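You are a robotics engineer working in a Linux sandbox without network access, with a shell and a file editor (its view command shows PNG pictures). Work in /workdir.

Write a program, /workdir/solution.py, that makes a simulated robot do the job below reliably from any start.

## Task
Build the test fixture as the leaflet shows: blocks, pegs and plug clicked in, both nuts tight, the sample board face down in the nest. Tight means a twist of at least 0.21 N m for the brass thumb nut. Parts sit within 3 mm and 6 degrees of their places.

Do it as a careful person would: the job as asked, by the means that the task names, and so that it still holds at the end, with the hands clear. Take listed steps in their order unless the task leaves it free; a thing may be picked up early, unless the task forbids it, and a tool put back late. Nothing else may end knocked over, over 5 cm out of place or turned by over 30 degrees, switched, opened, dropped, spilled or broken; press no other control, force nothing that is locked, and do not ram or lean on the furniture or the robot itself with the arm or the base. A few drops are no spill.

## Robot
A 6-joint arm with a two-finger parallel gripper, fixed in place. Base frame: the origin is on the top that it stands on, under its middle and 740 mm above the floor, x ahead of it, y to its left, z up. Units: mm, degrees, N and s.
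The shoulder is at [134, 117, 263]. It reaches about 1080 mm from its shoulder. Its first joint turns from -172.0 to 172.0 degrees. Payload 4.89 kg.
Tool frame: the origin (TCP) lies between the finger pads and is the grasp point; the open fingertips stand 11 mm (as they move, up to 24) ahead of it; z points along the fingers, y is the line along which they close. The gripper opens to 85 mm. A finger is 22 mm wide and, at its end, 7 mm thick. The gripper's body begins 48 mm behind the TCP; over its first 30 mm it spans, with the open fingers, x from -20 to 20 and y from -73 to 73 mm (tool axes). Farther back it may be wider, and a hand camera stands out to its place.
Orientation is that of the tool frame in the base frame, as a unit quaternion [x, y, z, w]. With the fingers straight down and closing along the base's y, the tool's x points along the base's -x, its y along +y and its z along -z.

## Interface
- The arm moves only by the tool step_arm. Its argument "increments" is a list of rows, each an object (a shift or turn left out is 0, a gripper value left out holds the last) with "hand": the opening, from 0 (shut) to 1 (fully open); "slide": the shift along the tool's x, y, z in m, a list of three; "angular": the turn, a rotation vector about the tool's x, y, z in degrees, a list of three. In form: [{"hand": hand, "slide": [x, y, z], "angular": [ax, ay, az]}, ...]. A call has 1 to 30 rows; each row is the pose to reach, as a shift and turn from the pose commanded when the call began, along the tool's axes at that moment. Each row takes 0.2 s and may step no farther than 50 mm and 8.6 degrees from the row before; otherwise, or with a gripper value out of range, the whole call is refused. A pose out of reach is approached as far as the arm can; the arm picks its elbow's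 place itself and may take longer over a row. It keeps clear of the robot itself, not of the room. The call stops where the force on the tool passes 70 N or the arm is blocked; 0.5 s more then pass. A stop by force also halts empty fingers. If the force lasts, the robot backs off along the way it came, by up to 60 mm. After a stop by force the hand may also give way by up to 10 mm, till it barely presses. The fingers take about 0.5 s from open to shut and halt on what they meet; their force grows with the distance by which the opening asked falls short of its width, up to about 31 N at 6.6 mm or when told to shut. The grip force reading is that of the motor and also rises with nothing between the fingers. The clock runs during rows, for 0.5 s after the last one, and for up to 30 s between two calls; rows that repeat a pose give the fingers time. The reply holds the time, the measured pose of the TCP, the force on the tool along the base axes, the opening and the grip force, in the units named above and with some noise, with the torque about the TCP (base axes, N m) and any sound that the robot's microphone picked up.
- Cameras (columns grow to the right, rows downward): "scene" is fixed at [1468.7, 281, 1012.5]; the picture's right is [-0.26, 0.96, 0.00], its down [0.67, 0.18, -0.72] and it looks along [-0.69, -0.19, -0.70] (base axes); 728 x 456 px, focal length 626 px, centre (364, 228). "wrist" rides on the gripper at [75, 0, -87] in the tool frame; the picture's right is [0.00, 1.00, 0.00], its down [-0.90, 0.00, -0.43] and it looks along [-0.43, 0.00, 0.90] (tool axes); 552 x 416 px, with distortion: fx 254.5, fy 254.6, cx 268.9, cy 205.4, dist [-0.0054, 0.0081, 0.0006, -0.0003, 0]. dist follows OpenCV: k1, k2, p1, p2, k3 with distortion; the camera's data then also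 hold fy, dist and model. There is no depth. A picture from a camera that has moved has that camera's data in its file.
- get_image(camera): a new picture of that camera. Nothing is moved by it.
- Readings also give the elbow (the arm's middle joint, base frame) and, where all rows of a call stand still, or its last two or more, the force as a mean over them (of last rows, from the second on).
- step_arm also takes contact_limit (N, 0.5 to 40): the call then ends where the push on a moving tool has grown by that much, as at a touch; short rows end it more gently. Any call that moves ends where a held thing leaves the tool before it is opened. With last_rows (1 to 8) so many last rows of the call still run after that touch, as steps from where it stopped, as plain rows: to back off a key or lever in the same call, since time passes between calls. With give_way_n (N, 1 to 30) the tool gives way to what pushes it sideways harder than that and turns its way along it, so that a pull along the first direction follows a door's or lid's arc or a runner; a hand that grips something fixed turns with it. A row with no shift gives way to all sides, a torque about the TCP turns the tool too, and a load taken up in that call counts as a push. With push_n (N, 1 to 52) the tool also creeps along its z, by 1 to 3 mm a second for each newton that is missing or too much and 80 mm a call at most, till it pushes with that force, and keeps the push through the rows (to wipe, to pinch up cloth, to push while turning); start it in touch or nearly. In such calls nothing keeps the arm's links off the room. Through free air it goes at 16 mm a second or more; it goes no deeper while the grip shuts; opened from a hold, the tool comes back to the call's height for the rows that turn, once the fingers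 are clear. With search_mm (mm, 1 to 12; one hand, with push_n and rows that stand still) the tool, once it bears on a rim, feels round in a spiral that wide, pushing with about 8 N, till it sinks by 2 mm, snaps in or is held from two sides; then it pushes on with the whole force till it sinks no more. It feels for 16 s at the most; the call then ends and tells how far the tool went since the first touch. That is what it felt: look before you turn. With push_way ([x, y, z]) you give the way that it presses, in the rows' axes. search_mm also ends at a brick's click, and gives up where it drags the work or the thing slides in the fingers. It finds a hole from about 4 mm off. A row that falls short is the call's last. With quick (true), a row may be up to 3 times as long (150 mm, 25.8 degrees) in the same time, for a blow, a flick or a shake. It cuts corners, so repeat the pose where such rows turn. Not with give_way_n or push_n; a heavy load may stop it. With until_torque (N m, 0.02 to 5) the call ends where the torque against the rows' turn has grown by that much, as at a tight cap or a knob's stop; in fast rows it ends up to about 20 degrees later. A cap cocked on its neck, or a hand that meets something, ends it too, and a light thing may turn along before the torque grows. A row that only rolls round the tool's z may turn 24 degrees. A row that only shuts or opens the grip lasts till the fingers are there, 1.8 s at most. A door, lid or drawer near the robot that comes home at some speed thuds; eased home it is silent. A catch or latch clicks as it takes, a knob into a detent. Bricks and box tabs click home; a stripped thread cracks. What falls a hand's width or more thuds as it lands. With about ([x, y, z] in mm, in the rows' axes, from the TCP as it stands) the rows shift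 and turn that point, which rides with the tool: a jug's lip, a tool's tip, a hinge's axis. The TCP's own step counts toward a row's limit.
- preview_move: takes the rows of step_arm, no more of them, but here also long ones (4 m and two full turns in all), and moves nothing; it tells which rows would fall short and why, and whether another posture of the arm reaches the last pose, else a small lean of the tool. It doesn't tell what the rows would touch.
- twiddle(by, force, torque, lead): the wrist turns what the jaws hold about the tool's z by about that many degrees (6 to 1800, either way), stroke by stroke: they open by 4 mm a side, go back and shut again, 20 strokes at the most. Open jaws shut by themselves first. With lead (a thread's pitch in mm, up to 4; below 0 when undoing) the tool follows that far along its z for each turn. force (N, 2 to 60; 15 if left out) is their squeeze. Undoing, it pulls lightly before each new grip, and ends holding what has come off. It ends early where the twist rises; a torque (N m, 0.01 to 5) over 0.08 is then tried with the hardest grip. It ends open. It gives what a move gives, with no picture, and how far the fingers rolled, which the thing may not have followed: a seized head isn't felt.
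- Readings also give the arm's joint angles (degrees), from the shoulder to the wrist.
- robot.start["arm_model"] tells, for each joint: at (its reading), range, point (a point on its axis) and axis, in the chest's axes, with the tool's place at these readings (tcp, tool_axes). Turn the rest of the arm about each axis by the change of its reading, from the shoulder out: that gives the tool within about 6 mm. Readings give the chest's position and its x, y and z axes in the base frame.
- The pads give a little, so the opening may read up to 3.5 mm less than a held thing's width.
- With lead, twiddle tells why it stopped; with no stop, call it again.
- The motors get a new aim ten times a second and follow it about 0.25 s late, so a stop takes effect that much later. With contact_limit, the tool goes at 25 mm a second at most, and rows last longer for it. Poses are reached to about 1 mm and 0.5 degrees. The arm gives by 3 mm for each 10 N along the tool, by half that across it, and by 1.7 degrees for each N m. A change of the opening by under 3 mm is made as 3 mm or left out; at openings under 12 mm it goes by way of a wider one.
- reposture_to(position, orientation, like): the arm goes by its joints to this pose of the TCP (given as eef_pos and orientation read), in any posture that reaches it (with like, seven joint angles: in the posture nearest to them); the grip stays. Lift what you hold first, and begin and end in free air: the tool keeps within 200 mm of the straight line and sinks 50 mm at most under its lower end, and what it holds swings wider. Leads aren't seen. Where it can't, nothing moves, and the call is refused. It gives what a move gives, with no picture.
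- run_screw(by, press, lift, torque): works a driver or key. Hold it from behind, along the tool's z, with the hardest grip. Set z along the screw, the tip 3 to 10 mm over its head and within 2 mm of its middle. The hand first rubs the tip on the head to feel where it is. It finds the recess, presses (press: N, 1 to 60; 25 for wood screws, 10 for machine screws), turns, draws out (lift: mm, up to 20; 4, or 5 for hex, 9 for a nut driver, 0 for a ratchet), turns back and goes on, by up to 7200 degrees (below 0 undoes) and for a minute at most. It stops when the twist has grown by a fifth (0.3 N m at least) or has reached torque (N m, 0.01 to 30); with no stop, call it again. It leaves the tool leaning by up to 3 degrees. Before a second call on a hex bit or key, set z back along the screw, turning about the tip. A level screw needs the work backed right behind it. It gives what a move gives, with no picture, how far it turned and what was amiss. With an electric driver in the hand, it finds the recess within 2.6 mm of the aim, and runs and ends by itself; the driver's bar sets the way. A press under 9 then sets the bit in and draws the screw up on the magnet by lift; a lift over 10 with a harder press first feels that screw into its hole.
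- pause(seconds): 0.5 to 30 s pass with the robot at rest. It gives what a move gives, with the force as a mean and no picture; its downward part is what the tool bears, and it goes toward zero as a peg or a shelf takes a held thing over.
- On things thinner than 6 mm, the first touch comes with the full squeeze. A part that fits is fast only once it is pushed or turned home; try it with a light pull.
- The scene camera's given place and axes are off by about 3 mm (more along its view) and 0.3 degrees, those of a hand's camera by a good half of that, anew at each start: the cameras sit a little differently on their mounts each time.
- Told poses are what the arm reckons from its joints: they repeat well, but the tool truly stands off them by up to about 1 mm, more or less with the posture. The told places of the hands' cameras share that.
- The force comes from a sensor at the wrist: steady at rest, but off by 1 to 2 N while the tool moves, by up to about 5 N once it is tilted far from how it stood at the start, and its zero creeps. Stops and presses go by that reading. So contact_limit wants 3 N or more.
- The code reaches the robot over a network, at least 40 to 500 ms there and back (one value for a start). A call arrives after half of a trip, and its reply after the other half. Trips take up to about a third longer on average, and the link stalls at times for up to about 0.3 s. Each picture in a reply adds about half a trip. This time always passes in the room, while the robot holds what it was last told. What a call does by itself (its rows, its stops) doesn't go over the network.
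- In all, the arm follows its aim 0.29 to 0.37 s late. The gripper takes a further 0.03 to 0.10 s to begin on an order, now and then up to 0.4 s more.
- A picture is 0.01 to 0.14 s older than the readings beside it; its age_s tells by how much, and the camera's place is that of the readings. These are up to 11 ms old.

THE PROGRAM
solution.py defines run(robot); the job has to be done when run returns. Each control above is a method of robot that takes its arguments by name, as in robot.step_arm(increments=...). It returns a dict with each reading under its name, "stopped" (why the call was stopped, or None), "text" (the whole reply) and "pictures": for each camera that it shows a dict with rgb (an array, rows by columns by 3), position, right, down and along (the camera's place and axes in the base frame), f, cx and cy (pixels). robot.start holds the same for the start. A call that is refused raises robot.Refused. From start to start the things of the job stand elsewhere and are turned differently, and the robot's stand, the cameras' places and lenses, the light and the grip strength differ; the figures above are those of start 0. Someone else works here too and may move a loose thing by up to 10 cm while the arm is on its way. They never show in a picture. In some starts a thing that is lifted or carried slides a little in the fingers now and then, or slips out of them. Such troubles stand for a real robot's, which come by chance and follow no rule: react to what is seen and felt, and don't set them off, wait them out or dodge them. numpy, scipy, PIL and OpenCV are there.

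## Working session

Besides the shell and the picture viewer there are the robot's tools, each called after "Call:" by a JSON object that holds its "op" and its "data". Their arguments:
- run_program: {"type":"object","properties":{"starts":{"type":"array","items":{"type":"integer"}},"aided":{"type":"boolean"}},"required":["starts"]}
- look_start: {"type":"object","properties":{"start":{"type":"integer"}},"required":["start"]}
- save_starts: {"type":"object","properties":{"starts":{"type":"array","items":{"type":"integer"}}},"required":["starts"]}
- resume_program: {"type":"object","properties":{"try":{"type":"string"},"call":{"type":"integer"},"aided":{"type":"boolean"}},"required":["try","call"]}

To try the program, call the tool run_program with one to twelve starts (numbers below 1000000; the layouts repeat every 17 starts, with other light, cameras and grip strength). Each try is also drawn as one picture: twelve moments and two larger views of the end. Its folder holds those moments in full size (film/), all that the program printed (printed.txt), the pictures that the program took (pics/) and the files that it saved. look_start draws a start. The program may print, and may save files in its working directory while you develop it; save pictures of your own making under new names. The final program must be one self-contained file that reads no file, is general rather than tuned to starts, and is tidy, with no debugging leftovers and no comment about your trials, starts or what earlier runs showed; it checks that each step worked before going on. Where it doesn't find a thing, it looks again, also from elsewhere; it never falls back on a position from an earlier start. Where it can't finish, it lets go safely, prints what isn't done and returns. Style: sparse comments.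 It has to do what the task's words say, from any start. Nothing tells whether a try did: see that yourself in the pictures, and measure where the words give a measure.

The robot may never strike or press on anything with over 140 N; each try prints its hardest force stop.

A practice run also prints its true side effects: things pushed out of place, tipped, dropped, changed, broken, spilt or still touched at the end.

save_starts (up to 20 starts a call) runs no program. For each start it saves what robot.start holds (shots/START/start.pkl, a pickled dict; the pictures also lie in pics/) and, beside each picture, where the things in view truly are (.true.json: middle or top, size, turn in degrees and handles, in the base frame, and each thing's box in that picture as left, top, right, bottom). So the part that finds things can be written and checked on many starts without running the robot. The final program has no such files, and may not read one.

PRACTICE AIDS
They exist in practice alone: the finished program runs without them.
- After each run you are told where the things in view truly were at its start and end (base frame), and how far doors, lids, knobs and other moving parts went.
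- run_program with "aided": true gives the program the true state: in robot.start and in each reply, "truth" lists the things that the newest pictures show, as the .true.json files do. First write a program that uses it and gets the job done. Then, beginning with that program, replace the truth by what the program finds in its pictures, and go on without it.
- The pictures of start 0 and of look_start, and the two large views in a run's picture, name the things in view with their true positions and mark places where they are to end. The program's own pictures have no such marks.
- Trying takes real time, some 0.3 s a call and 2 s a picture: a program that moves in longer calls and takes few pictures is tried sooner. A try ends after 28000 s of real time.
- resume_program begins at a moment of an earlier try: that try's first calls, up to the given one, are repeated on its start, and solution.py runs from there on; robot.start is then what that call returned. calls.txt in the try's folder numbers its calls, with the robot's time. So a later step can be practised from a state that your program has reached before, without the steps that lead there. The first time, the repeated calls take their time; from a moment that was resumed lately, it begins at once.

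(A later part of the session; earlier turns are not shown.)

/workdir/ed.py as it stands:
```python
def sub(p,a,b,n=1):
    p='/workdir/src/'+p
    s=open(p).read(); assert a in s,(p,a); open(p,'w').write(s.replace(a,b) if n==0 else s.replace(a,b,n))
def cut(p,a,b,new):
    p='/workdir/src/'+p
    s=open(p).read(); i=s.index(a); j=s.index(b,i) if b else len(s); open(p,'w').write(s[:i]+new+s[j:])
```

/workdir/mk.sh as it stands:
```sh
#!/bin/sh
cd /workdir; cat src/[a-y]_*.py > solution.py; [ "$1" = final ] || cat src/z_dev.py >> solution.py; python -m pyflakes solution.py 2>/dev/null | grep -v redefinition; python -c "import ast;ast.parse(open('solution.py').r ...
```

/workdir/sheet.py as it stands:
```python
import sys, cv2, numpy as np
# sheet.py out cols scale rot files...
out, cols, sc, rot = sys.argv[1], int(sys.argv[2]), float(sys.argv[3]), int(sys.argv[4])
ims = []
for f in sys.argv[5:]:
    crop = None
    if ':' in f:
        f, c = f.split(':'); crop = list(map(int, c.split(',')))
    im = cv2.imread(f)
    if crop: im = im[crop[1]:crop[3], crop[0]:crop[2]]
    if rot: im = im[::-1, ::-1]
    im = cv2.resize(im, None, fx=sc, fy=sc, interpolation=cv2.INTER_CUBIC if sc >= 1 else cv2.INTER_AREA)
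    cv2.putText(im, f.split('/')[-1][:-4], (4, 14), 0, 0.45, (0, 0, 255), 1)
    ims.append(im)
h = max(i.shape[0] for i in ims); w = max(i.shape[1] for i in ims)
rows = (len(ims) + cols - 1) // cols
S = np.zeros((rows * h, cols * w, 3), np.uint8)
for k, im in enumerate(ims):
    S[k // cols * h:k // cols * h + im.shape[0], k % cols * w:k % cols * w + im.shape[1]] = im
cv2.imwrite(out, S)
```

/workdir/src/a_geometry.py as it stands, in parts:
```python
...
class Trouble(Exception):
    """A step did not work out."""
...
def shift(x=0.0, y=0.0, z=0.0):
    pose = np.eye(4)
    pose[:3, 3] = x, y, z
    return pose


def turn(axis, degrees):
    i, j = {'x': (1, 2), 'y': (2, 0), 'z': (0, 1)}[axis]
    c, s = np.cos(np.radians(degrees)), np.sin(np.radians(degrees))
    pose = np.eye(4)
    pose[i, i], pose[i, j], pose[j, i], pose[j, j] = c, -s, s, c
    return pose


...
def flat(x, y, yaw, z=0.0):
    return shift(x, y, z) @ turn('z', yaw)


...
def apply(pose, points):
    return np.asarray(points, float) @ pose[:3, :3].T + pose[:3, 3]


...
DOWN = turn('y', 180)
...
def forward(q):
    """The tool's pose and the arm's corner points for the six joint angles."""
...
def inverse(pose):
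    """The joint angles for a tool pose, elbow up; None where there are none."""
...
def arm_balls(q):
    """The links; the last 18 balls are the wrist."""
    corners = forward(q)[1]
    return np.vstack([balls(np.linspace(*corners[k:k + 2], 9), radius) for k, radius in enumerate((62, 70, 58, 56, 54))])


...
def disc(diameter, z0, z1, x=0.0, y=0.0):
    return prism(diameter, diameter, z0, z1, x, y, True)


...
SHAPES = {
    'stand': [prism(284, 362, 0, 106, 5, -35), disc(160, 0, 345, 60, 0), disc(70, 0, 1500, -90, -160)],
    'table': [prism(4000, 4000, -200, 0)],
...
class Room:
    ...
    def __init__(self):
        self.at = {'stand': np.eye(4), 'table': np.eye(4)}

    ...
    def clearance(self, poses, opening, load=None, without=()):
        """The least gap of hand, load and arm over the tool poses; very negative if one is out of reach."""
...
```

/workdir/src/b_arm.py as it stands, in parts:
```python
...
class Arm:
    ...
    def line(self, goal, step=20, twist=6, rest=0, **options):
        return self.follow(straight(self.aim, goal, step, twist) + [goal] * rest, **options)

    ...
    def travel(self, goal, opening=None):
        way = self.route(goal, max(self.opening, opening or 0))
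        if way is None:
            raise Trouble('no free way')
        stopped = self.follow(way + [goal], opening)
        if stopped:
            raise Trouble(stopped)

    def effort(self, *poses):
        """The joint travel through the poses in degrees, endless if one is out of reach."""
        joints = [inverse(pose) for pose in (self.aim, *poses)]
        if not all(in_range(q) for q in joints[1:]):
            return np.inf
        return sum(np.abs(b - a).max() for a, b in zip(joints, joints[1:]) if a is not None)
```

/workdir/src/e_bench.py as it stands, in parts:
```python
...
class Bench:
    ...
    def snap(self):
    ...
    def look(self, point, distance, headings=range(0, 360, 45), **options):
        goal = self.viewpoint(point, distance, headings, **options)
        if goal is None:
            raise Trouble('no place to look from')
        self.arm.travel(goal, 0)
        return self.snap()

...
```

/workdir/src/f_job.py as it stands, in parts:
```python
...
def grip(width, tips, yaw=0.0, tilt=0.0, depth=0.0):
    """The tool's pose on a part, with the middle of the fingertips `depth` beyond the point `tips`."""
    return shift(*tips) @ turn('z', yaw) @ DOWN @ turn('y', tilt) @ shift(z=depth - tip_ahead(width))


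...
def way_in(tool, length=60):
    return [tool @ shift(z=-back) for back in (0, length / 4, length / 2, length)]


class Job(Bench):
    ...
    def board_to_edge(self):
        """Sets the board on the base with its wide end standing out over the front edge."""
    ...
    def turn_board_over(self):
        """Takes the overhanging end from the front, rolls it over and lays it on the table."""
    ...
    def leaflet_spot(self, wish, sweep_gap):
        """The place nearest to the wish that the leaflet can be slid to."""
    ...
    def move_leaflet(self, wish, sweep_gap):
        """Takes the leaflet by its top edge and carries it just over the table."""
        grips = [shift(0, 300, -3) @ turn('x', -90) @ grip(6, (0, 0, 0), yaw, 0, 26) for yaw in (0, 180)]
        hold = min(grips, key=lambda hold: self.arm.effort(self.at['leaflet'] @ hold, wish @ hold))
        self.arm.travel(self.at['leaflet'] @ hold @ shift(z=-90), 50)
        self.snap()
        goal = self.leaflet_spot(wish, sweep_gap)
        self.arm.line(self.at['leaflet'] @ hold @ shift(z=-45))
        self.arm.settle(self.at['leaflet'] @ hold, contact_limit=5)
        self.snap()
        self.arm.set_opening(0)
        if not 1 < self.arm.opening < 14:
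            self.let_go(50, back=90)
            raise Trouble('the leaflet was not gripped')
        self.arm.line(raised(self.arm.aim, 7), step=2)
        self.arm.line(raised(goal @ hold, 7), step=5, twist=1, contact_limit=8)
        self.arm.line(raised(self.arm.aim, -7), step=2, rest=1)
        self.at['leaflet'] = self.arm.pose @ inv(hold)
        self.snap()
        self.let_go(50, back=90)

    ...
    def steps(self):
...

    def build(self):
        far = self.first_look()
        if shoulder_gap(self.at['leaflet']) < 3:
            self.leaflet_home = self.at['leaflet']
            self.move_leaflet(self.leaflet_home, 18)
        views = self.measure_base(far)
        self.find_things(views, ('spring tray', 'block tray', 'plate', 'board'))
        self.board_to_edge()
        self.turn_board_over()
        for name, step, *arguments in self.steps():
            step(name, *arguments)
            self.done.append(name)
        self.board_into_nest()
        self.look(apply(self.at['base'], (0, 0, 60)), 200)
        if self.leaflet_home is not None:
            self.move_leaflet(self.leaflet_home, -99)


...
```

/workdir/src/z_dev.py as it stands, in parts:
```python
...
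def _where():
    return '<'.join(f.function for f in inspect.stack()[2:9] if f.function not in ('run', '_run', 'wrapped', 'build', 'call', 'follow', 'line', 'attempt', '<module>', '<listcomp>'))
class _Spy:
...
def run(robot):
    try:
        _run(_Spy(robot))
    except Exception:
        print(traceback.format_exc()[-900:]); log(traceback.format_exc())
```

```bash
cd /workdir && cat runs/019_start0/log.txt | head -50 | cut -c1-330; cat runs/019_start5/log.txt | head -14| cut -c1-530; wc -l solution.py; python sheet.py v/a.png 2 1 0 runs/019_start0/007*.png runs/019_start5/001*.png
```

```text
      match first_look<_run_code<_run_module_as_main [460.  90.] 45 0.89
      fit fit_flat<first_look<_run_code [-7.34 -3.21 -0.12] 0.97
      fit fit_flat<find_leaflet<first_look [-3.01 -1.81  0.01] 0.65
1 t2 first_look 3  [589.8, -176.8, 339.8] F [0.2, -0.8, -0.4] tz -0.01 o 85.2 
2 t9 travel<look<overview<first_look 23  [652.8, 296.7, 344.2] F [0.5, -0.9, 0.2] tz 0.01 o 0.0 
3 PIC 001_look_ 
      fit fit_flat<first_look<_run_code [ 6.96 -9.25  0.16] 0.67
      fit fit_flat<find_leaflet<first_look [2.84 1.67 0.84] 0.57
      match find_things<first_look<_run_code [760.78 196.51] -140 0.49
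      fit fit_flat<find_things<first_look [ 0.86 -0.6   2.14] 0.53
      match find_things<first_look<_run_code [646.14 336.45] 25 0.92
      fit fit_flat<find_things<first_look [-0.61 -0.56  0.12] 0.85
4 t16 travel<look<overview<measure_base 13  [454.0, 83.0, 343.8] F [0.8, 0.1, -0.7] tz 0.01 o 0.0 
5 PIC 002_look_ 
      match find_base<measure_base<_run_code [463.86  81.78] 45 0.85
      fit fit_flat<find_base<measure_base [ 1.01  0.61 -0.06] 0.98
      fit fit_flat<find_base<measure_base [ 1.17  0.42 -0.12] 0.38
6 t20 travel<look<measure_base 10  [444.2, 102.9, 172.2] F [0.4, -0.4, -0.4] tz 0.0 o 0.0 
7 PIC 003_look_ 
8 t25 travel<look<measure_base 16  [485.3, 103.1, 171.5] F [0.0, 0.0, -1.0] tz 0.01 o 0.0 
9 PIC 004_look_ 
10 t32 travel<look<measure_base 28  [443.6, 61.9, 172.5] F [0.1, 0.0, -0.5] tz 0.01 o 0.0 
11 PIC 005_look_ 
12 t37 travel<look<overview<measure_base 16  [268.7, -103.2, 343.3] F [0.5, -0.3, -0.2] tz 0.0 o 0.0 
13 PIC 006_look_ 
      fit calibrate<measure_base<_run_code [-0.03  0.77  0.01  0.42  0.14 -1.5  -0.15 -0.01 -0.09] 0.95
      match find_things<_run_code<_run_module_as_main [759.19 195.29] -140 0.49
      fit fit_flat<find_things<_run_code [ 2.63 -1.62  0.43] 0.88
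      match find_things<_run_code<_run_module_as_main [ 315.77 -184.35] 45 0.54
      fit fit_flat<find_things<_run_code [ 1.88  0.08 -2.39] 0.94
      match find_things<_run_code<_run_module_as_main [644.66 335.32] 25 0.94
      fit fit_flat<find_things<_run_code [-0.36  1.21  0.21] 0.76
      match find_things<_run_code<_run_module_as_main [283.98  -4.03] 30 0.72
      fit fit_flat<find_things<_run_code [-0.54  0.84 -1.18] 0.67
14 t51 travel<fetch<board_to_edge 28  [317.7, -36.5, 149.7] F [0.0, 0.1, 0.5] tz 0.01 o 68.4 
15 t54 travel<fetch<board_to_edge 11  [296.0, 4.1, 88.2] F [-0.3, -0.2, 0.3] tz 0.01 o 68.4 
16 PIC 007_fetch_ 
      fit fit_flat<confirm<fetch<board_to_edge [-0.06  0.12 -0.18] 0.85
17 t56 fetch<board_to_edge 2  [279.7, -5.7, 55.8] F [0.5, 0.4, -0.1] tz 0.0 o 65.6 
18 t59 settle<fetch<board_to_edge 4 {'contact_limit': 8} [265.8, -12.8, 28.2] F [0.2, 0.1, 0.3] tz 0.0 o 65.6 
19 t61 set_opening<fetch<board_to_edge 1  [265.9, -12.8, 28.4] F [0.2, 0.1, 0.4] tz -0.01 o 56.0 
20 t64 fetch<board_to_edge 9  [265.2, -12.5, 79.7] F [0.0, 0.7, -0.3] tz 0.04 o 0.0 stopped in row 8: the held thing left the tool; the commanded pose is now the measured one
TROUBLE ('it left the fingers',) fetch<board_to_edge
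Traceback (most recent call last):
  File "solution.py", line 1274, in run
    _run(_Spy(robot))
    ~~~~^^^^^^^^^^^^^
  File "solution.py", line 1216, in run
    Job(robot).build()
    ~~~~~~~~~~~~~~~~^^
1 t4 travel<look<overview<first_look 11  [636.7, 480.9, 344.2] F [0.0, -0.1, 0.1] tz 0.03 o 0.0 
2 PIC 001_look_ 
      fit fit_flat<first_look<_run_code [ 8.04 -3.24  0.73] 0.61
      fit fit_flat<find_leaflet<first_look [0.99 0.08 0.63] 0.56
      match find_things<first_look<_run_code [728.54 164.72] 45 0.28
      match find_things<first_look<_run_code [653.14 378.57] 70 0.89
      fit fit_flat<find_things<first_look [0.36 1.03 2.06] 0.85
3 t13 travel<move_leaflet 25  [182.1, 333.1, 358.1] F [-0.1, -0.1, 0.4] tz 0.03 o 49.5 out of reach, approached as far as the arm can: row 21 (row 21: the arm would meet the robot's body; short by 4.0 mm and 1.0 degrees)
TROUBLE ('out of reach',) travel<move_leaflet<_run_code
Traceback (most recent call last):
  File "solution.py", line 1274, in run
1276 solution.py
```

View /workdir/v/a.png

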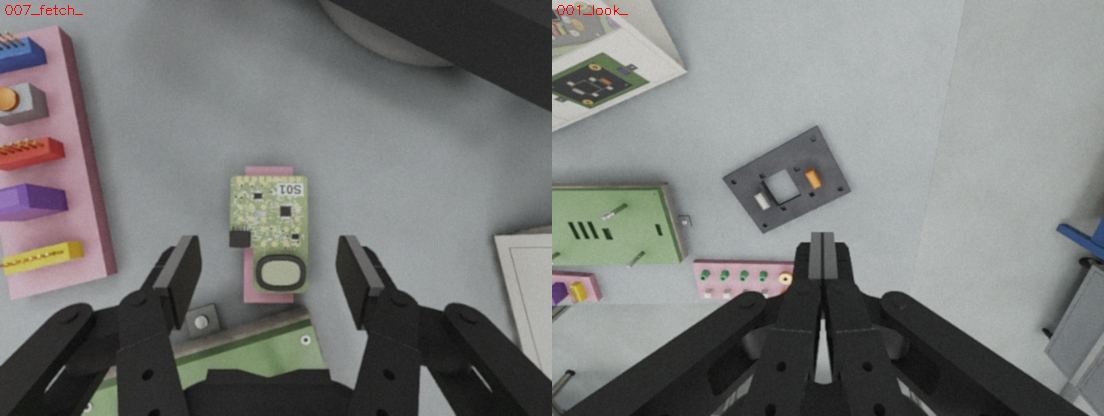

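```bash
cd /workdir && head -8 runs/015_start0/printed.txt | cut -c1-200; ls runs/019_start0/film; python - <<'E'
from devlib import *
P=shift(182.1,333.1,358.1)@flat(0,0,65)@turn('x',-27)@turn('z',0)@DOWN
for yaw in (0,180):
    q=inverse(P@turn('z',yaw)); print(q, forward(q)[1][:3])
    a=arm_balls(q); print((norm(a[:,:2]-(-90,-160),axis=1)-a[:,3]).min())
E
python sheet.py v/a.png 2 1 0 runs/019_start5/film/11*.png runs/019_start0/film/11*.png
```

```text
    sample board [284.0, -3.0, 19.0] -61.0 0 [14.0, 25.0]
[-14.50206122  21.67482046   0.         149.77740529 144.29826176
 112.98316017 -37.28049371] [-0.72056593 -0.38960854  0.57357644]
8.7 [266.1, -12.6, 26.3] [-0.234, 0.925, -0.074, -0.291] [0.8, 0.2, 1.6] [0.0, 0.04, 0.0] 68.0 0.1 | 
10.8 [266.2, -12.6, 26.5] [-0.234, 0.925, -0.074, -0.291] [0.0, 0.1, 0.9] [-0.03, 0.02, 0.01] 56.0 31.0 | 
    sample board [284.0, -3.0, 109.0] -61.0 0 [104.0, 115.0]
stopped 23.8 [512.4, 10.3, 46.3] [0.882, -0.365, 0.275, 0.117] [0.2, -1.5, 0.3] [0.18, 0.09, 0.03] 56.0 30.9 | stopped in row 10: the force on the tool changed by as much as was asked; the commanded p
23.8 [512.4, 10.3, 46.3] [0.882, -0.365, 0.275, 0.117] [0.2, -1.5, 0.3] [0.18, 0.09, 0.03] 56.0 30.9 | stopped in row 10: the force on the tool changed by as much as was asked; the commanded pose now 
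00_0s.png
01_9s.png
02_16s.png
03_16s.png
04_25s.png
05_32s.png
06_37s.png
07_51s.png
08_56s.png
09_56s.png
10_64s.png
11_64s.png
[ 65.97 -17.04 121.03 103.5  117.     1.08] [[ -62.38   54.58  263.  ]
 [-113.12  -59.2   669.33]
 [   9.27 -113.77  669.33]]
12.791372443148617
[  65.97  -17.04  121.03  103.5   117.   -178.92] [[ -62.38   54.58  263.  ]
 [-113.12  -59.2   669.33]
 [   9.27 -113.77  669.33]]
12.791372443148617
```

View /workdir/v/a.png

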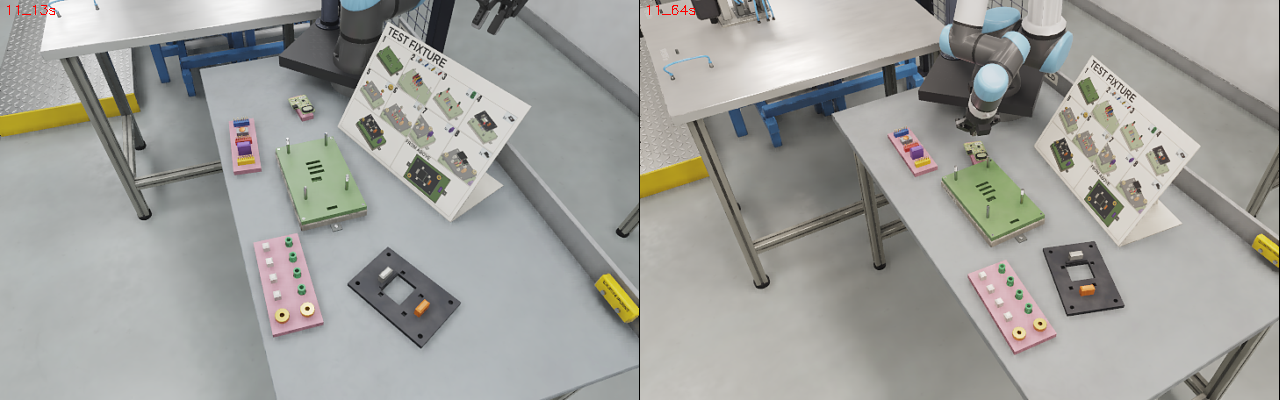

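```bash
cd /workdir && python - <<'E'
from ed import *
sub('a_geometry.py',"disc(160, 0, 345, 60, 0), disc(70, 0, 1500, -90, -160)],","disc(160, 0, 345, 60, 0)],\n    'column': [disc(60, 0, 1500, -90, -160)],")
sub('a_geometry.py',"self.at = {'stand': np.eye(4), 'table': np.eye(4)}","self.at = {name: np.eye(4) for name in ('stand', 'column', 'table')}")
cut('f_job.py',"        grips = [shift(0, 300, -3)","        self.arm.line(self.at['leaflet'] @ hold @ shift(z=-45))",'''        place, goal = self.at['leaflet'], self.leaflet_spot(wish, sweep_gap)
        grips = [(abs(tilt) + self.arm.effort(place @ hold, goal @ hold) / 100, hold)
                 for yaw, tilt in product((0, 180), (0, 15, -15, 30, -30))
                 for hold in [shift(0, 300, -3) @ turn('x', -90) @ grip(6, (0, 0, -22), yaw, tilt)]]
        hold = next((hold for _, hold in sorted(grips, key=lambda option: option[0])
                     if self.room.clearance(way_in(place @ hold, 90) + way_in(goal @ hold, 90), 50, without=('leaflet',)) > 15), None)
        if hold is None:
            raise Trouble('the leaflet is out of reach')
        self.arm.travel(place @ hold @ shift(z=-90), 50)
        self.snap()
''')
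cut('f_job.py',"        self.board_to_edge()\n","        self.look(apply(self.at['base'], (0, 0, 60)), 200)",'''        self.attempt('board', self.flip_board)
        for name, step, *arguments in self.steps():
            self.attempt(name, step, name, *arguments)
            self.done.append(name)
        self.attempt('board', self.board_into_nest)
''')
sub('f_job.py','''    def build(self):''','''    def flip_board(self):
        self.board_to_edge()
        self.turn_board_over()

    def attempt(self, name, step, *arguments):
        for _ in range(3):
            place, tray = self.at[name], self.in_tray.get(name)
            try:
                return step(*arguments)
            except Lost:
                self.held = self.arm.load = None
                self.at[name] = place
                if tray:
                    self.in_tray[name] = tray
                self.look(self.arm.pose[:3, 3] * (1, 1, 0), 230)
        raise Trouble('too many tries')

    def build(self):''')
sub('z_dev.py',"print(traceback.format_exc()[-900:]);","print(traceback.format_exc().split('\\n')[-2]);")
sub('z_dev.py',"'<module>', '<listcomp>'","'<module>', '<listcomp>', '_run_code', '_run_module_as_main', 'run_path', '_run_module_code'")
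E
./mk.sh
```

```text
(no output)
```

Call:
{"op": "run_program", "data": {"starts": [0,5], "aided": true}}

```text
start 0: the program ran to its end; ended at 72 s after 23 calls; force stops 0; side effects: fx board is still touched; picture: runs/020_start0/film.png
truly, at the start (base frame, mm): nest plate middle [645.0, 337.0, 16.0], turned 25.0 degrees; green spring middle [683.0, 158.0, 19.0], turned 41.0 degrees; green spring middle [713.0, 184.0, 19.0], turned 41.0 degrees; green spring middle [743.0, 210.0, 19.0], turned 41.0 degrees; green spring middle [774.0, 236.0, 19.0], turned 41.0 degrees; sample board middle [284.0, -3.0, 19.0], turned -61.0 degrees; red probe block middle [318.0, -185.0, 23.0], turned 43.0 degrees; yellow probe block middle [374.0, -134.0, 23.0], turned 43.0 degrees; blue probe block middle [262.0, -236.0, 23.0], turned 43.0 degrees; coil coupler middle [290.0, -211.0, 19.0], turned 43.0 degrees; brass thumb nut middle [842.0, 229.0, 21.0], turned 41.0 degrees; brass thumb nut middle [810.0, 267.0, 21.0], turned 41.0 degrees; white guide peg middle [715.0, 120.0, 18.0], turned 41.0 degrees; white guide peg middle [745.0, 146.0, 18.0], turned 41.0 degrees; white guide peg middle [776.0, 172.0, 18.0], turned 41.0 degrees; white guide peg middle [806.0, 198.0, 18.0], turned 41.0 degrees
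truly, at the end (base frame, mm): nest plate middle [645.0, 337.0, 16.0], turned 25.0 degrees; green spring middle [683.0, 158.0, 19.0], turned 41.0 degrees; green spring middle [713.0, 184.0, 19.0], turned 41.0 degrees; green spring middle [743.0, 210.0, 19.0], turned 41.0 degrees; green spring middle [774.0, 236.0, 19.0], turned 41.0 degrees; sample board middle [499.0, 24.0, 43.0], turned 45.0 degrees; red probe block middle [318.0, -185.0, 23.0], turned 43.0 degrees; yellow probe block middle [374.0, -134.0, 23.0], turned 43.0 degrees; blue probe block middle [262.0, -236.0, 23.0], turned 43.0 degrees; coil coupler middle [290.0, -211.0, 19.0], turned 43.0 degrees; brass thumb nut middle [842.0, 229.0, 21.0], turned 41.0 degrees; brass thumb nut middle [810.0, 267.0, 21.0], turned 41.0 degrees; white guide peg middle [715.0, 120.0, 18.0], turned 41.0 degrees; white guide peg middle [745.0, 146.0, 18.0], turned 41.0 degrees; white guide peg middle [776.0, 172.0, 18.0], turned 41.0 degrees; white guide peg middle [806.0, 198.0, 18.0], turned 41.0 degrees
<run_path>.Trouble: something is in the way

start 5: the program ran to its end; ended at 64 s after 25 calls; force stops 0; side effects: none; picture: runs/020_start5/film.png
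truly, at the start (base frame, mm): nest plate middle [654.0, 379.0, 16.0], turned 73.0 degrees; green spring middle [662.0, 114.0, 19.0], turned 43.0 degrees; green spring middle [691.0, 141.0, 19.0], turned 43.0 degrees; green spring middle [720.0, 169.0, 19.0], turned 43.0 degrees; green spring middle [749.0, 196.0, 19.0], turned 43.0 degrees; sample board middle [227.0, -99.0, 19.0], turned -40.0 degrees; red probe block middle [437.0, -157.0, 23.0], turned 39.0 degrees; yellow probe block middle [496.0, -109.0, 23.0], turned 39.0 degrees; blue probe block middle [378.0, -205.0, 23.0], turned 39.0 degrees; coil coupler middle [407.0, -181.0, 19.0], turned 39.0 degrees; brass thumb nut middle [818.0, 191.0, 21.0], turned 43.0 degrees; brass thumb nut middle [784.0, 228.0, 21.0], turned 43.0 degrees; white guide peg middle [696.0, 77.0, 18.0], turned 43.0 degrees; white guide peg middle [725.0, 105.0, 18.0], turned 43.0 degrees; white guide peg middle [754.0, 132.0, 18.0], turned 43.0 degrees; white guide peg middle [783.0, 159.0, 18.0], turned 43.0 degrees
truly, at the end (base frame, mm): nest plate middle [654.0, 379.0, 16.0], turned 73.0 degrees; green spring middle [662.0, 114.0, 19.0], turned 43.0 degrees; green spring middle [691.0, 141.0, 19.0], turned 43.0 degrees; green spring middle [720.0, 169.0, 19.0], turned 43.0 degrees; green spring middle [749.0, 196.0, 19.0], turned 43.0 degrees; sample board middle [227.0, -99.0, 19.0], turned -40.0 degrees; red probe block middle [437.0, -157.0, 23.0], turned 39.0 degrees; yellow probe block middle [496.0, -109.0, 23.0], turned 39.0 degrees; blue probe block middle [378.0, -205.0, 23.0], turned 39.0 degrees; coil coupler middle [407.0, -181.0, 19.0], turned 39.0 degrees; brass thumb nut middle [818.0, 191.0, 21.0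], turned 43.0 degrees; brass thumb nut middle [784.0, 228.0, 21.0], turned 43.0 degrees; white guide peg middle [696.0, 77.0, 18.0], turned 43.0 degrees; white guide peg middle [725.0, 105.0, 18.0], turned 43.0 degrees; white guide peg middle [754.0, 132.0, 18.0], turned 43.0 degrees; white guide peg middle [783.0, 159.0, 18.0], turned 43.0 degrees
<run_path>.Trouble: no room to take the board
```

```bash
cd /workdir && ls && wc -l src/*.py && cat mk.sh && cat src/a_geometry.py
```

```text
bases.pkl
cal0.npy
dev.py
devlib.py
ed.py
m1.py
m2.py
m3.py
mk.sh
pics
runs
sheet.py
shots
solution.py
src
start0
t1.py
t2.py
t3.py
t4.py
t5.py
t6.py
t7.py
t8.py
v
  304 src/a_geometry.py
  112 src/b_arm.py
  211 src/c_eye.py
   97 src/d_find.py
  140 src/e_bench.py
   51 src/ex1.py
   13 src/ex10.py
   64 src/ex11.py
   33 src/ex12.py
   15 src/ex13.py
   28 src/ex2.py
   37 src/ex3.py
   36 src/ex4.py
   29 src/ex5.py
   26 src/ex6.py
   23 src/ex7.py
   21 src/ex8.py
   37 src/ex9.py
  374 src/f_job.py
  159 src/lib0.py
   60 src/z_dev.py
 1870 total
#!/bin/sh
cd /workdir; cat src/[a-y]_*.py > solution.py; [ "$1" = final ] || cat src/z_dev.py >> solution.py; python -m pyflakes solution.py 2>/dev/null | grep -v redefinition; python -c "import ast;ast.parse(open('solution.py').read())"
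"""Builds the test fixture: blocks, springs, nest plate, nuts, pegs, plug and sample board."""
from functools import lru_cache
from itertools import product

import cv2
import numpy as np
from numpy.linalg import inv, norm
from scipy.optimize import least_squares
from scipy.spatial.transform import Rotation


class Trouble(Exception):
    """A step did not work out."""


class Lost(Trouble):
    """The held part has left the fingers."""


# ---------------------------------------------------------------- poses (4 x 4, mm, degrees)

def shift(x=0.0, y=0.0, z=0.0):
    pose = np.eye(4)
    pose[:3, 3] = x, y, z
    return pose


def turn(axis, degrees):
    i, j = {'x': (1, 2), 'y': (2, 0), 'z': (0, 1)}[axis]
    c, s = np.cos(np.radians(degrees)), np.sin(np.radians(degrees))
    pose = np.eye(4)
    pose[i, i], pose[i, j], pose[j, i], pose[j, j] = c, -s, s, c
    return pose


def nudge(six):
    pose = shift(*six[:3])
    pose[:3, :3] = Rotation.from_rotvec(six[3:6], degrees=True).as_matrix()
    return pose


def between(a, b):
    step = inv(a) @ b
    return np.r_[step[:3, 3], Rotation.from_matrix(step[:3, :3]).as_rotvec(degrees=True)]


def flat(x, y, yaw, z=0.0):
    return shift(x, y, z) @ turn('z', yaw)


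def raised(pose, dz):
    return shift(z=dz) @ pose


def rotation(pose):
    return shift(*-pose[:3, 3]) @ pose


def apply(pose, points):
    return np.asarray(points, float) @ pose[:3, :3].T + pose[:3, 3]


def yaw_of(pose):
    return np.degrees(np.arctan2(pose[1, 0], pose[0, 0]))


def wrap(degrees, period=360):
    return (degrees + period / 2) % period - period / 2


def apart(a, b):
    return norm(a[:2, 3] - b[:2, 3])


def straight(a, b, step, twist):
    move = between(a, b)
    n = int(np.ceil(max(norm(move[:3]) / step, norm(move[3:]) / twist, 1e-6)))
    return [a @ nudge(move * k / n) for k in range(1, n + 1)]


DOWN = turn('y', 180)


# ---------------------------------------------------------------- the arm and its hand

SHOULDER = np.array([60.0, 0.0, 263.0])
UPPER, FORE, SIDE, WRIST, TOOL = 425.0, 392.0, 134.0, 100.0, 242.0
JOINT_RANGE = np.array([[-165, -85, 12, -55, 20, -172], [165, 105, 156, 262, 160, 172]])
LENS = shift(75, 0, -87) @ turn('y', -25.5)


def forward(q):
    """The tool's pose and the arm's corner points for the six joint angles."""
    waist = shift(*SHOULDER) @ turn('z', q[0])
    upper = waist @ turn('y', q[1])
    fore = upper @ shift(z=UPPER) @ turn('y', q[2])
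    wrist = fore @ shift(0, SIDE, FORE) @ turn('y', -q[3])
    tool = wrist @ shift(x=WRIST) @ turn('x', 90 - q[4]) @ DOWN @ turn('z', q[5]) @ shift(z=TOOL)
    corners = [apply(upper, [0, SIDE, 0]), apply(fore, [0, SIDE, 0]), fore[:3, 3],
               apply(fore, [0, 0, FORE]), wrist[:3, 3], apply(wrist, [WRIST, 0, 0])]
    return tool, np.array(corners)


def inverse(pose):
    """The joint angles for a tool pose, elbow up; None where there are none."""
    centre = apply(pose, [0, 0, -TOOL]) - SHOULDER
    radius = norm(centre[:2])
    if radius < SIDE + 5:
        return None
    waist = np.degrees(np.arctan2(centre[1], centre[0]) - np.arcsin(SIDE / radius))
    local = turn('z', -waist) @ pose
    z = local[:3, 2]
    swing = np.degrees(np.arccos(np.clip(z[1], -1, 1)))
    pitch = np.degrees(np.arctan2(-z[0], -z[2]))
    roll = yaw_of(inv(turn('y', pitch) @ turn('x', 90 - swing) @ DOWN) @ local)
    x, _, h = apply(turn('z', -waist), centre) - WRIST * turn('y', pitch)[:3, 0]
    cosine = (x * x + h * h - UPPER ** 2 - FORE ** 2) / (2 * UPPER * FORE)
    if abs(cosine) > 1:
        return None
    elbow = np.arccos(cosine)
    lift = np.degrees(np.arctan2(x, h) - np.arctan2(FORE * np.sin(elbow), UPPER + FORE * cosine))
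    elbow = np.degrees(elbow)
    return np.array([waist, lift, elbow, (lift + elbow - pitch + 76) % 360 - 76, swing, roll])


def in_range(q):
    return q is not None and (JOINT_RANGE[0] <= q).all() and (q <= JOINT_RANGE[1]).all()


def tip_ahead(opening):
    """How far the fingertips stand ahead of the TCP."""
    return np.sqrt(57.15 ** 2 - (opening / 2 - 5.5) ** 2) - 32.8


def finger_boxes(opening):
    """Each as two opposite corners in the tool frame; the two fingertips come first."""
    y, z = opening / 2, tip_ahead(opening)
    one = [((-11, y, z - 20), (11, y + 7.5, z)), ((-11, y, z - 38), (11, y + 15, z - 20)),
           ((-15, y + 4, z - 62), (15, y + 32, z - 38)), ((-20, 8, -92), (20, max(y + 32, 64), z - 62))]
    return [np.array(box) * (1, side, 1) for box in one for side in (1, -1)]


def skin(box, spacing):
    low, high = np.min(box, axis=0), np.max(box, axis=0)
    axes = [np.linspace(a, b, int(np.ceil((b - a) / spacing)) + 1) for a, b in zip(low, high)]
    points = np.array(list(product(*axes)))
    return points[((points == low) | (points == high)).any(axis=1)]


def balls(points, radius):
    return np.c_[points, np.full(len(points), radius)]


@lru_cache(maxsize=None)
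def hand_balls(opening):
    """The hand as balls (x, y, z, radius) whose radii include a safety margin."""
    fingers = finger_boxes(opening)
    boxes = [(box, 5, 0.0) for box in fingers[:2]] + [(box, 7, 1.0) for box in fingers[2:4]]
    boxes += [(box, 9, 2.5) for box in fingers[4:]]
    boxes += [(((-20, -30, -80), (20, 30, -48)), 10, 2.5), (((-50, -22, -122), (-30, 22, -78)), 10, 3.0),
              (((58, -22, -110), (90, 22, -74)), 10, 4.0)]
    axis = [(0, 0, z) for z in range(-260, -95, 15)]
    return np.vstack([balls(skin(box, gap), radius) for box, gap, radius in boxes] + [balls(axis, 46)])


def arm_balls(q):
    """The links; the last 18 balls are the wrist."""
    corners = forward(q)[1]
    return np.vstack([balls(np.linspace(*corners[k:k + 2], 9), radius) for k, radius in enumerate((62, 70, 58, 56, 54))])


def housing_balls(waist):
    """The shoulder's housing, which stands out to the arm's left."""
    angle = np.radians(np.arange(0, 360, 30))
    cap = np.c_[42 * np.cos(angle), np.full(12, 185), 42 * np.sin(angle)]
    frame = shift(*SHOULDER) @ turn('z', waist)
    return np.vstack([balls(apply(frame, cap), 28), balls(apply(frame, [(0, y, 0) for y in range(0, 135, 22)]), 66)])


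# ---------------------------------------------------------------- the kit

def prism(lx, ly, z0, z1, x=0.0, y=0.0, round_=False):
    return x, y, z0, z1, lx, ly, round_


def disc(diameter, z0, z1, x=0.0, y=0.0):
    return prism(diameter, diameter, z0, z1, x, y, True)


BASE_TOP, TRAY_TOP, PLATE_THICK, SPRING_HIGH, TONGUE = 34.0, 14.0, 10.0, 22.0, 8.0
NEST_X = -17.5
THREADED = ((-97.5, -50.0), (62.5, 50.0))
PLAIN = ((-97.5, 50.0), (62.5, -50.0))
SLOTS = {'red': (-46.5, 0, 8.5, 36.5), 'yellow': (-29.5, 0, 8.5, 36.5), 'blue': (-12.5, 0, 8.5, 36.5),
         'coupler': (10.5, -8, 12.6, 24.6), 'plug': (106.5, 0, 8.5, 24.5)}
SOCKETS = ((-30, 36), (-30, -36), (30, 19), (30, -36))
BLOCK = [prism(12, 44, 0, 14), prism(8, 36, -8, 0), prism(3, 38, 14, 26)]
SHAPES = {
    'stand': [prism(284, 362, 0, 106, 5, -35), disc(160, 0, 345, 60, 0)],
    'column': [disc(60, 0, 1500, -90, -160)],
    'table': [prism(4000, 4000, -200, 0)],
    'base': [prism(250, 155, 0, BASE_TOP), prism(304, 26, 0, 8)]
            + [disc(8, BASE_TOP, 82, *at) for at in THREADED] + [disc(8, BASE_TOP, 75, *at) for at in PLAIN],
    'plate': [prism(190, 130, 0, 10), prism(14, 30, 10, 32, -50, 0), prism(14, 30, 10, 32, 50, -7),
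              prism(6, 52, 10, 15, -40, 0)],
    'leaflet': [prism(426, 306, -8, 2, 0, 150)],
    'block tray': [prism(200, 70, 0, TRAY_TOP)],
    'spring tray': [prism(220, 100, 0, TRAY_TOP)],
    'rest': [prism(110, 42, 0, TRAY_TOP)],
    'red': BLOCK, 'yellow': BLOCK, 'blue': BLOCK,
    'coupler': [prism(20, 32, 0, 14), prism(12, 24, -8, 0), disc(17, 14, 17)],
    'plug': [prism(16, 34, 0, 34), prism(8, 24, -8, 0)],
    'peg': [prism(14, 14, 0, 16), prism(8, 8, -8, 0)],
    'spring': [disc(16, 0, SPRING_HIGH)],
    'nut': [disc(27.5, 0, 15)],
    'board': [prism(51.3, 56, -2, 2, -16.35, 0), prism(32.7, 39, -2, 2, 25.65, 8.5),
              prism(25, 36, 2, 7, 26.5, 8.5), prism(12, 16, 2, 8.5, 3.7, -20.3)],
}
POCKETS = {
    'block tray': {name: (38 * k - 76, 0, 14) for k, name in enumerate(('blue', 'coupler', 'red', 'plug', 'yellow'))},
    'spring tray': {**{f'spring {k + 1}': (40 * k - 85, 25, 8) for k in range(4)},
                    **{f'peg {k + 1}': (40 * k - 85, -25, 14) for k in range(4)},
                    'nut 1': (82.5, -25, 13), 'nut 2': (82.5, 25, 13)},
}
EASEL = shift(z=7) @ turn('x', 60)


def kind_of(name):
    return name.rstrip(' 0123456789')


def part_points(kind, spacing=8):
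    return np.vstack([skin(((x - lx / 2, y - ly / 2, z0), (x + lx / 2, y + ly / 2, z1)), spacing)
                      for x, y, z0, z1, lx, ly, _ in SHAPES[kind]])


class Room:
    """Where the things are, and how near the arm comes to them."""

    def __init__(self):
        self.at = {name: np.eye(4) for name in ('stand', 'column', 'table')}

    def solids(self, without=()):
        rows = [(inv(pose @ shift(x, y, (z0 + z1) / 2)), (lx / 2, ly / 2, (z1 - z0) / 2), lx / 2 * round_)
                for name, pose in self.at.items() if name not in without
                for x, y, z0, z1, lx, ly, round_ in SHAPES[kind_of(name)]]
        return [np.array(column) for column in zip(*rows)]

    @staticmethod
    def gap(solids, spheres):
        """The least distance between the spheres and the solids, up to 40 mm."""
        def distance(points, frames, half, corner):
            local = points @ frames[:, :3, :3].transpose(0, 2, 1) + frames[:, None, :3, 3]
            out = np.abs(local) - half[:, None]
            side = out[..., :2] + corner[:, None, None]
            side = norm(np.maximum(side, 0), axis=2) + np.minimum(side.max(axis=2), 0) - corner[:, None]
            top = out[..., 2]
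            return np.hypot(np.maximum(side, 0), np.maximum(top, 0)) + np.minimum(np.maximum(side, top), 0)

        middle = spheres[:, :3].mean(axis=0)
        reach = (norm(spheres[:, :3] - middle, axis=1) + spheres[:, 3]).max()
        near = distance(middle[None], *solids)[:, 0] < reach + 40
        if not near.any():
            return 40.0
        return min(40.0, (distance(spheres[:, :3], *(s[near] for s in solids)) - spheres[:, 3]).min())

    def off(self, names, margin=0):
        """A test for points that do not lie over the named things."""
        def test(points):
            free = True
            for name in names:
                if name in self.at:
                    x, y, _, _, lx, ly, _ = SHAPES[kind_of(name)][0]
                    local = apply(inv(self.at[name]), points)
                    free &= (np.abs(local[..., :2] - (x, y)) > (lx / 2 + margin, ly / 2 + margin)).any(axis=-1)
            return free & np.ones(points.shape[:-1], bool)
        return test

    def clearance(self, poses, opening, load=None, without=()):
        """The least gap of hand, load and arm over the tool poses; very negative if one is out of reach."""
        joints = [inverse(pose) for pose in poses]
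        if not all(in_range(q) for q in joints):
            return -1000.0
        for_hand, for_arm = self.solids(without), self.solids((*without, 'stand'))
        hand = hand_balls(round(opening))
        if load is not None:
            hand = np.vstack([hand, load])
        least = 40.0
        for pose, q in zip(poses, joints):
            placed = np.c_[apply(pose, hand[:, :3]), hand[:, 3]]
            arm = arm_balls(q)
            body = np.vstack([housing_balls(q[0]), arm[:-18]])
            own = norm(placed[::4, None, :3] - body[:, :3], axis=2) - placed[::4, 3:] - body[:, 3]
            least = min(least, self.gap(for_hand, placed), self.gap(for_arm, arm[1:]), own.min() + 14)
            if least < -10:
                break
        return least


def shoulder_gap(leaflet, waists=range(-170, 171, 5)):
    """How near the shoulder's housing comes to the leaflet at these angles of the first joint."""
    alone = Room()
    alone.at = {'leaflet': leaflet}
    return alone.gap(alone.solids(), np.vstack([housing_balls(waist) for waist in waists]))
```

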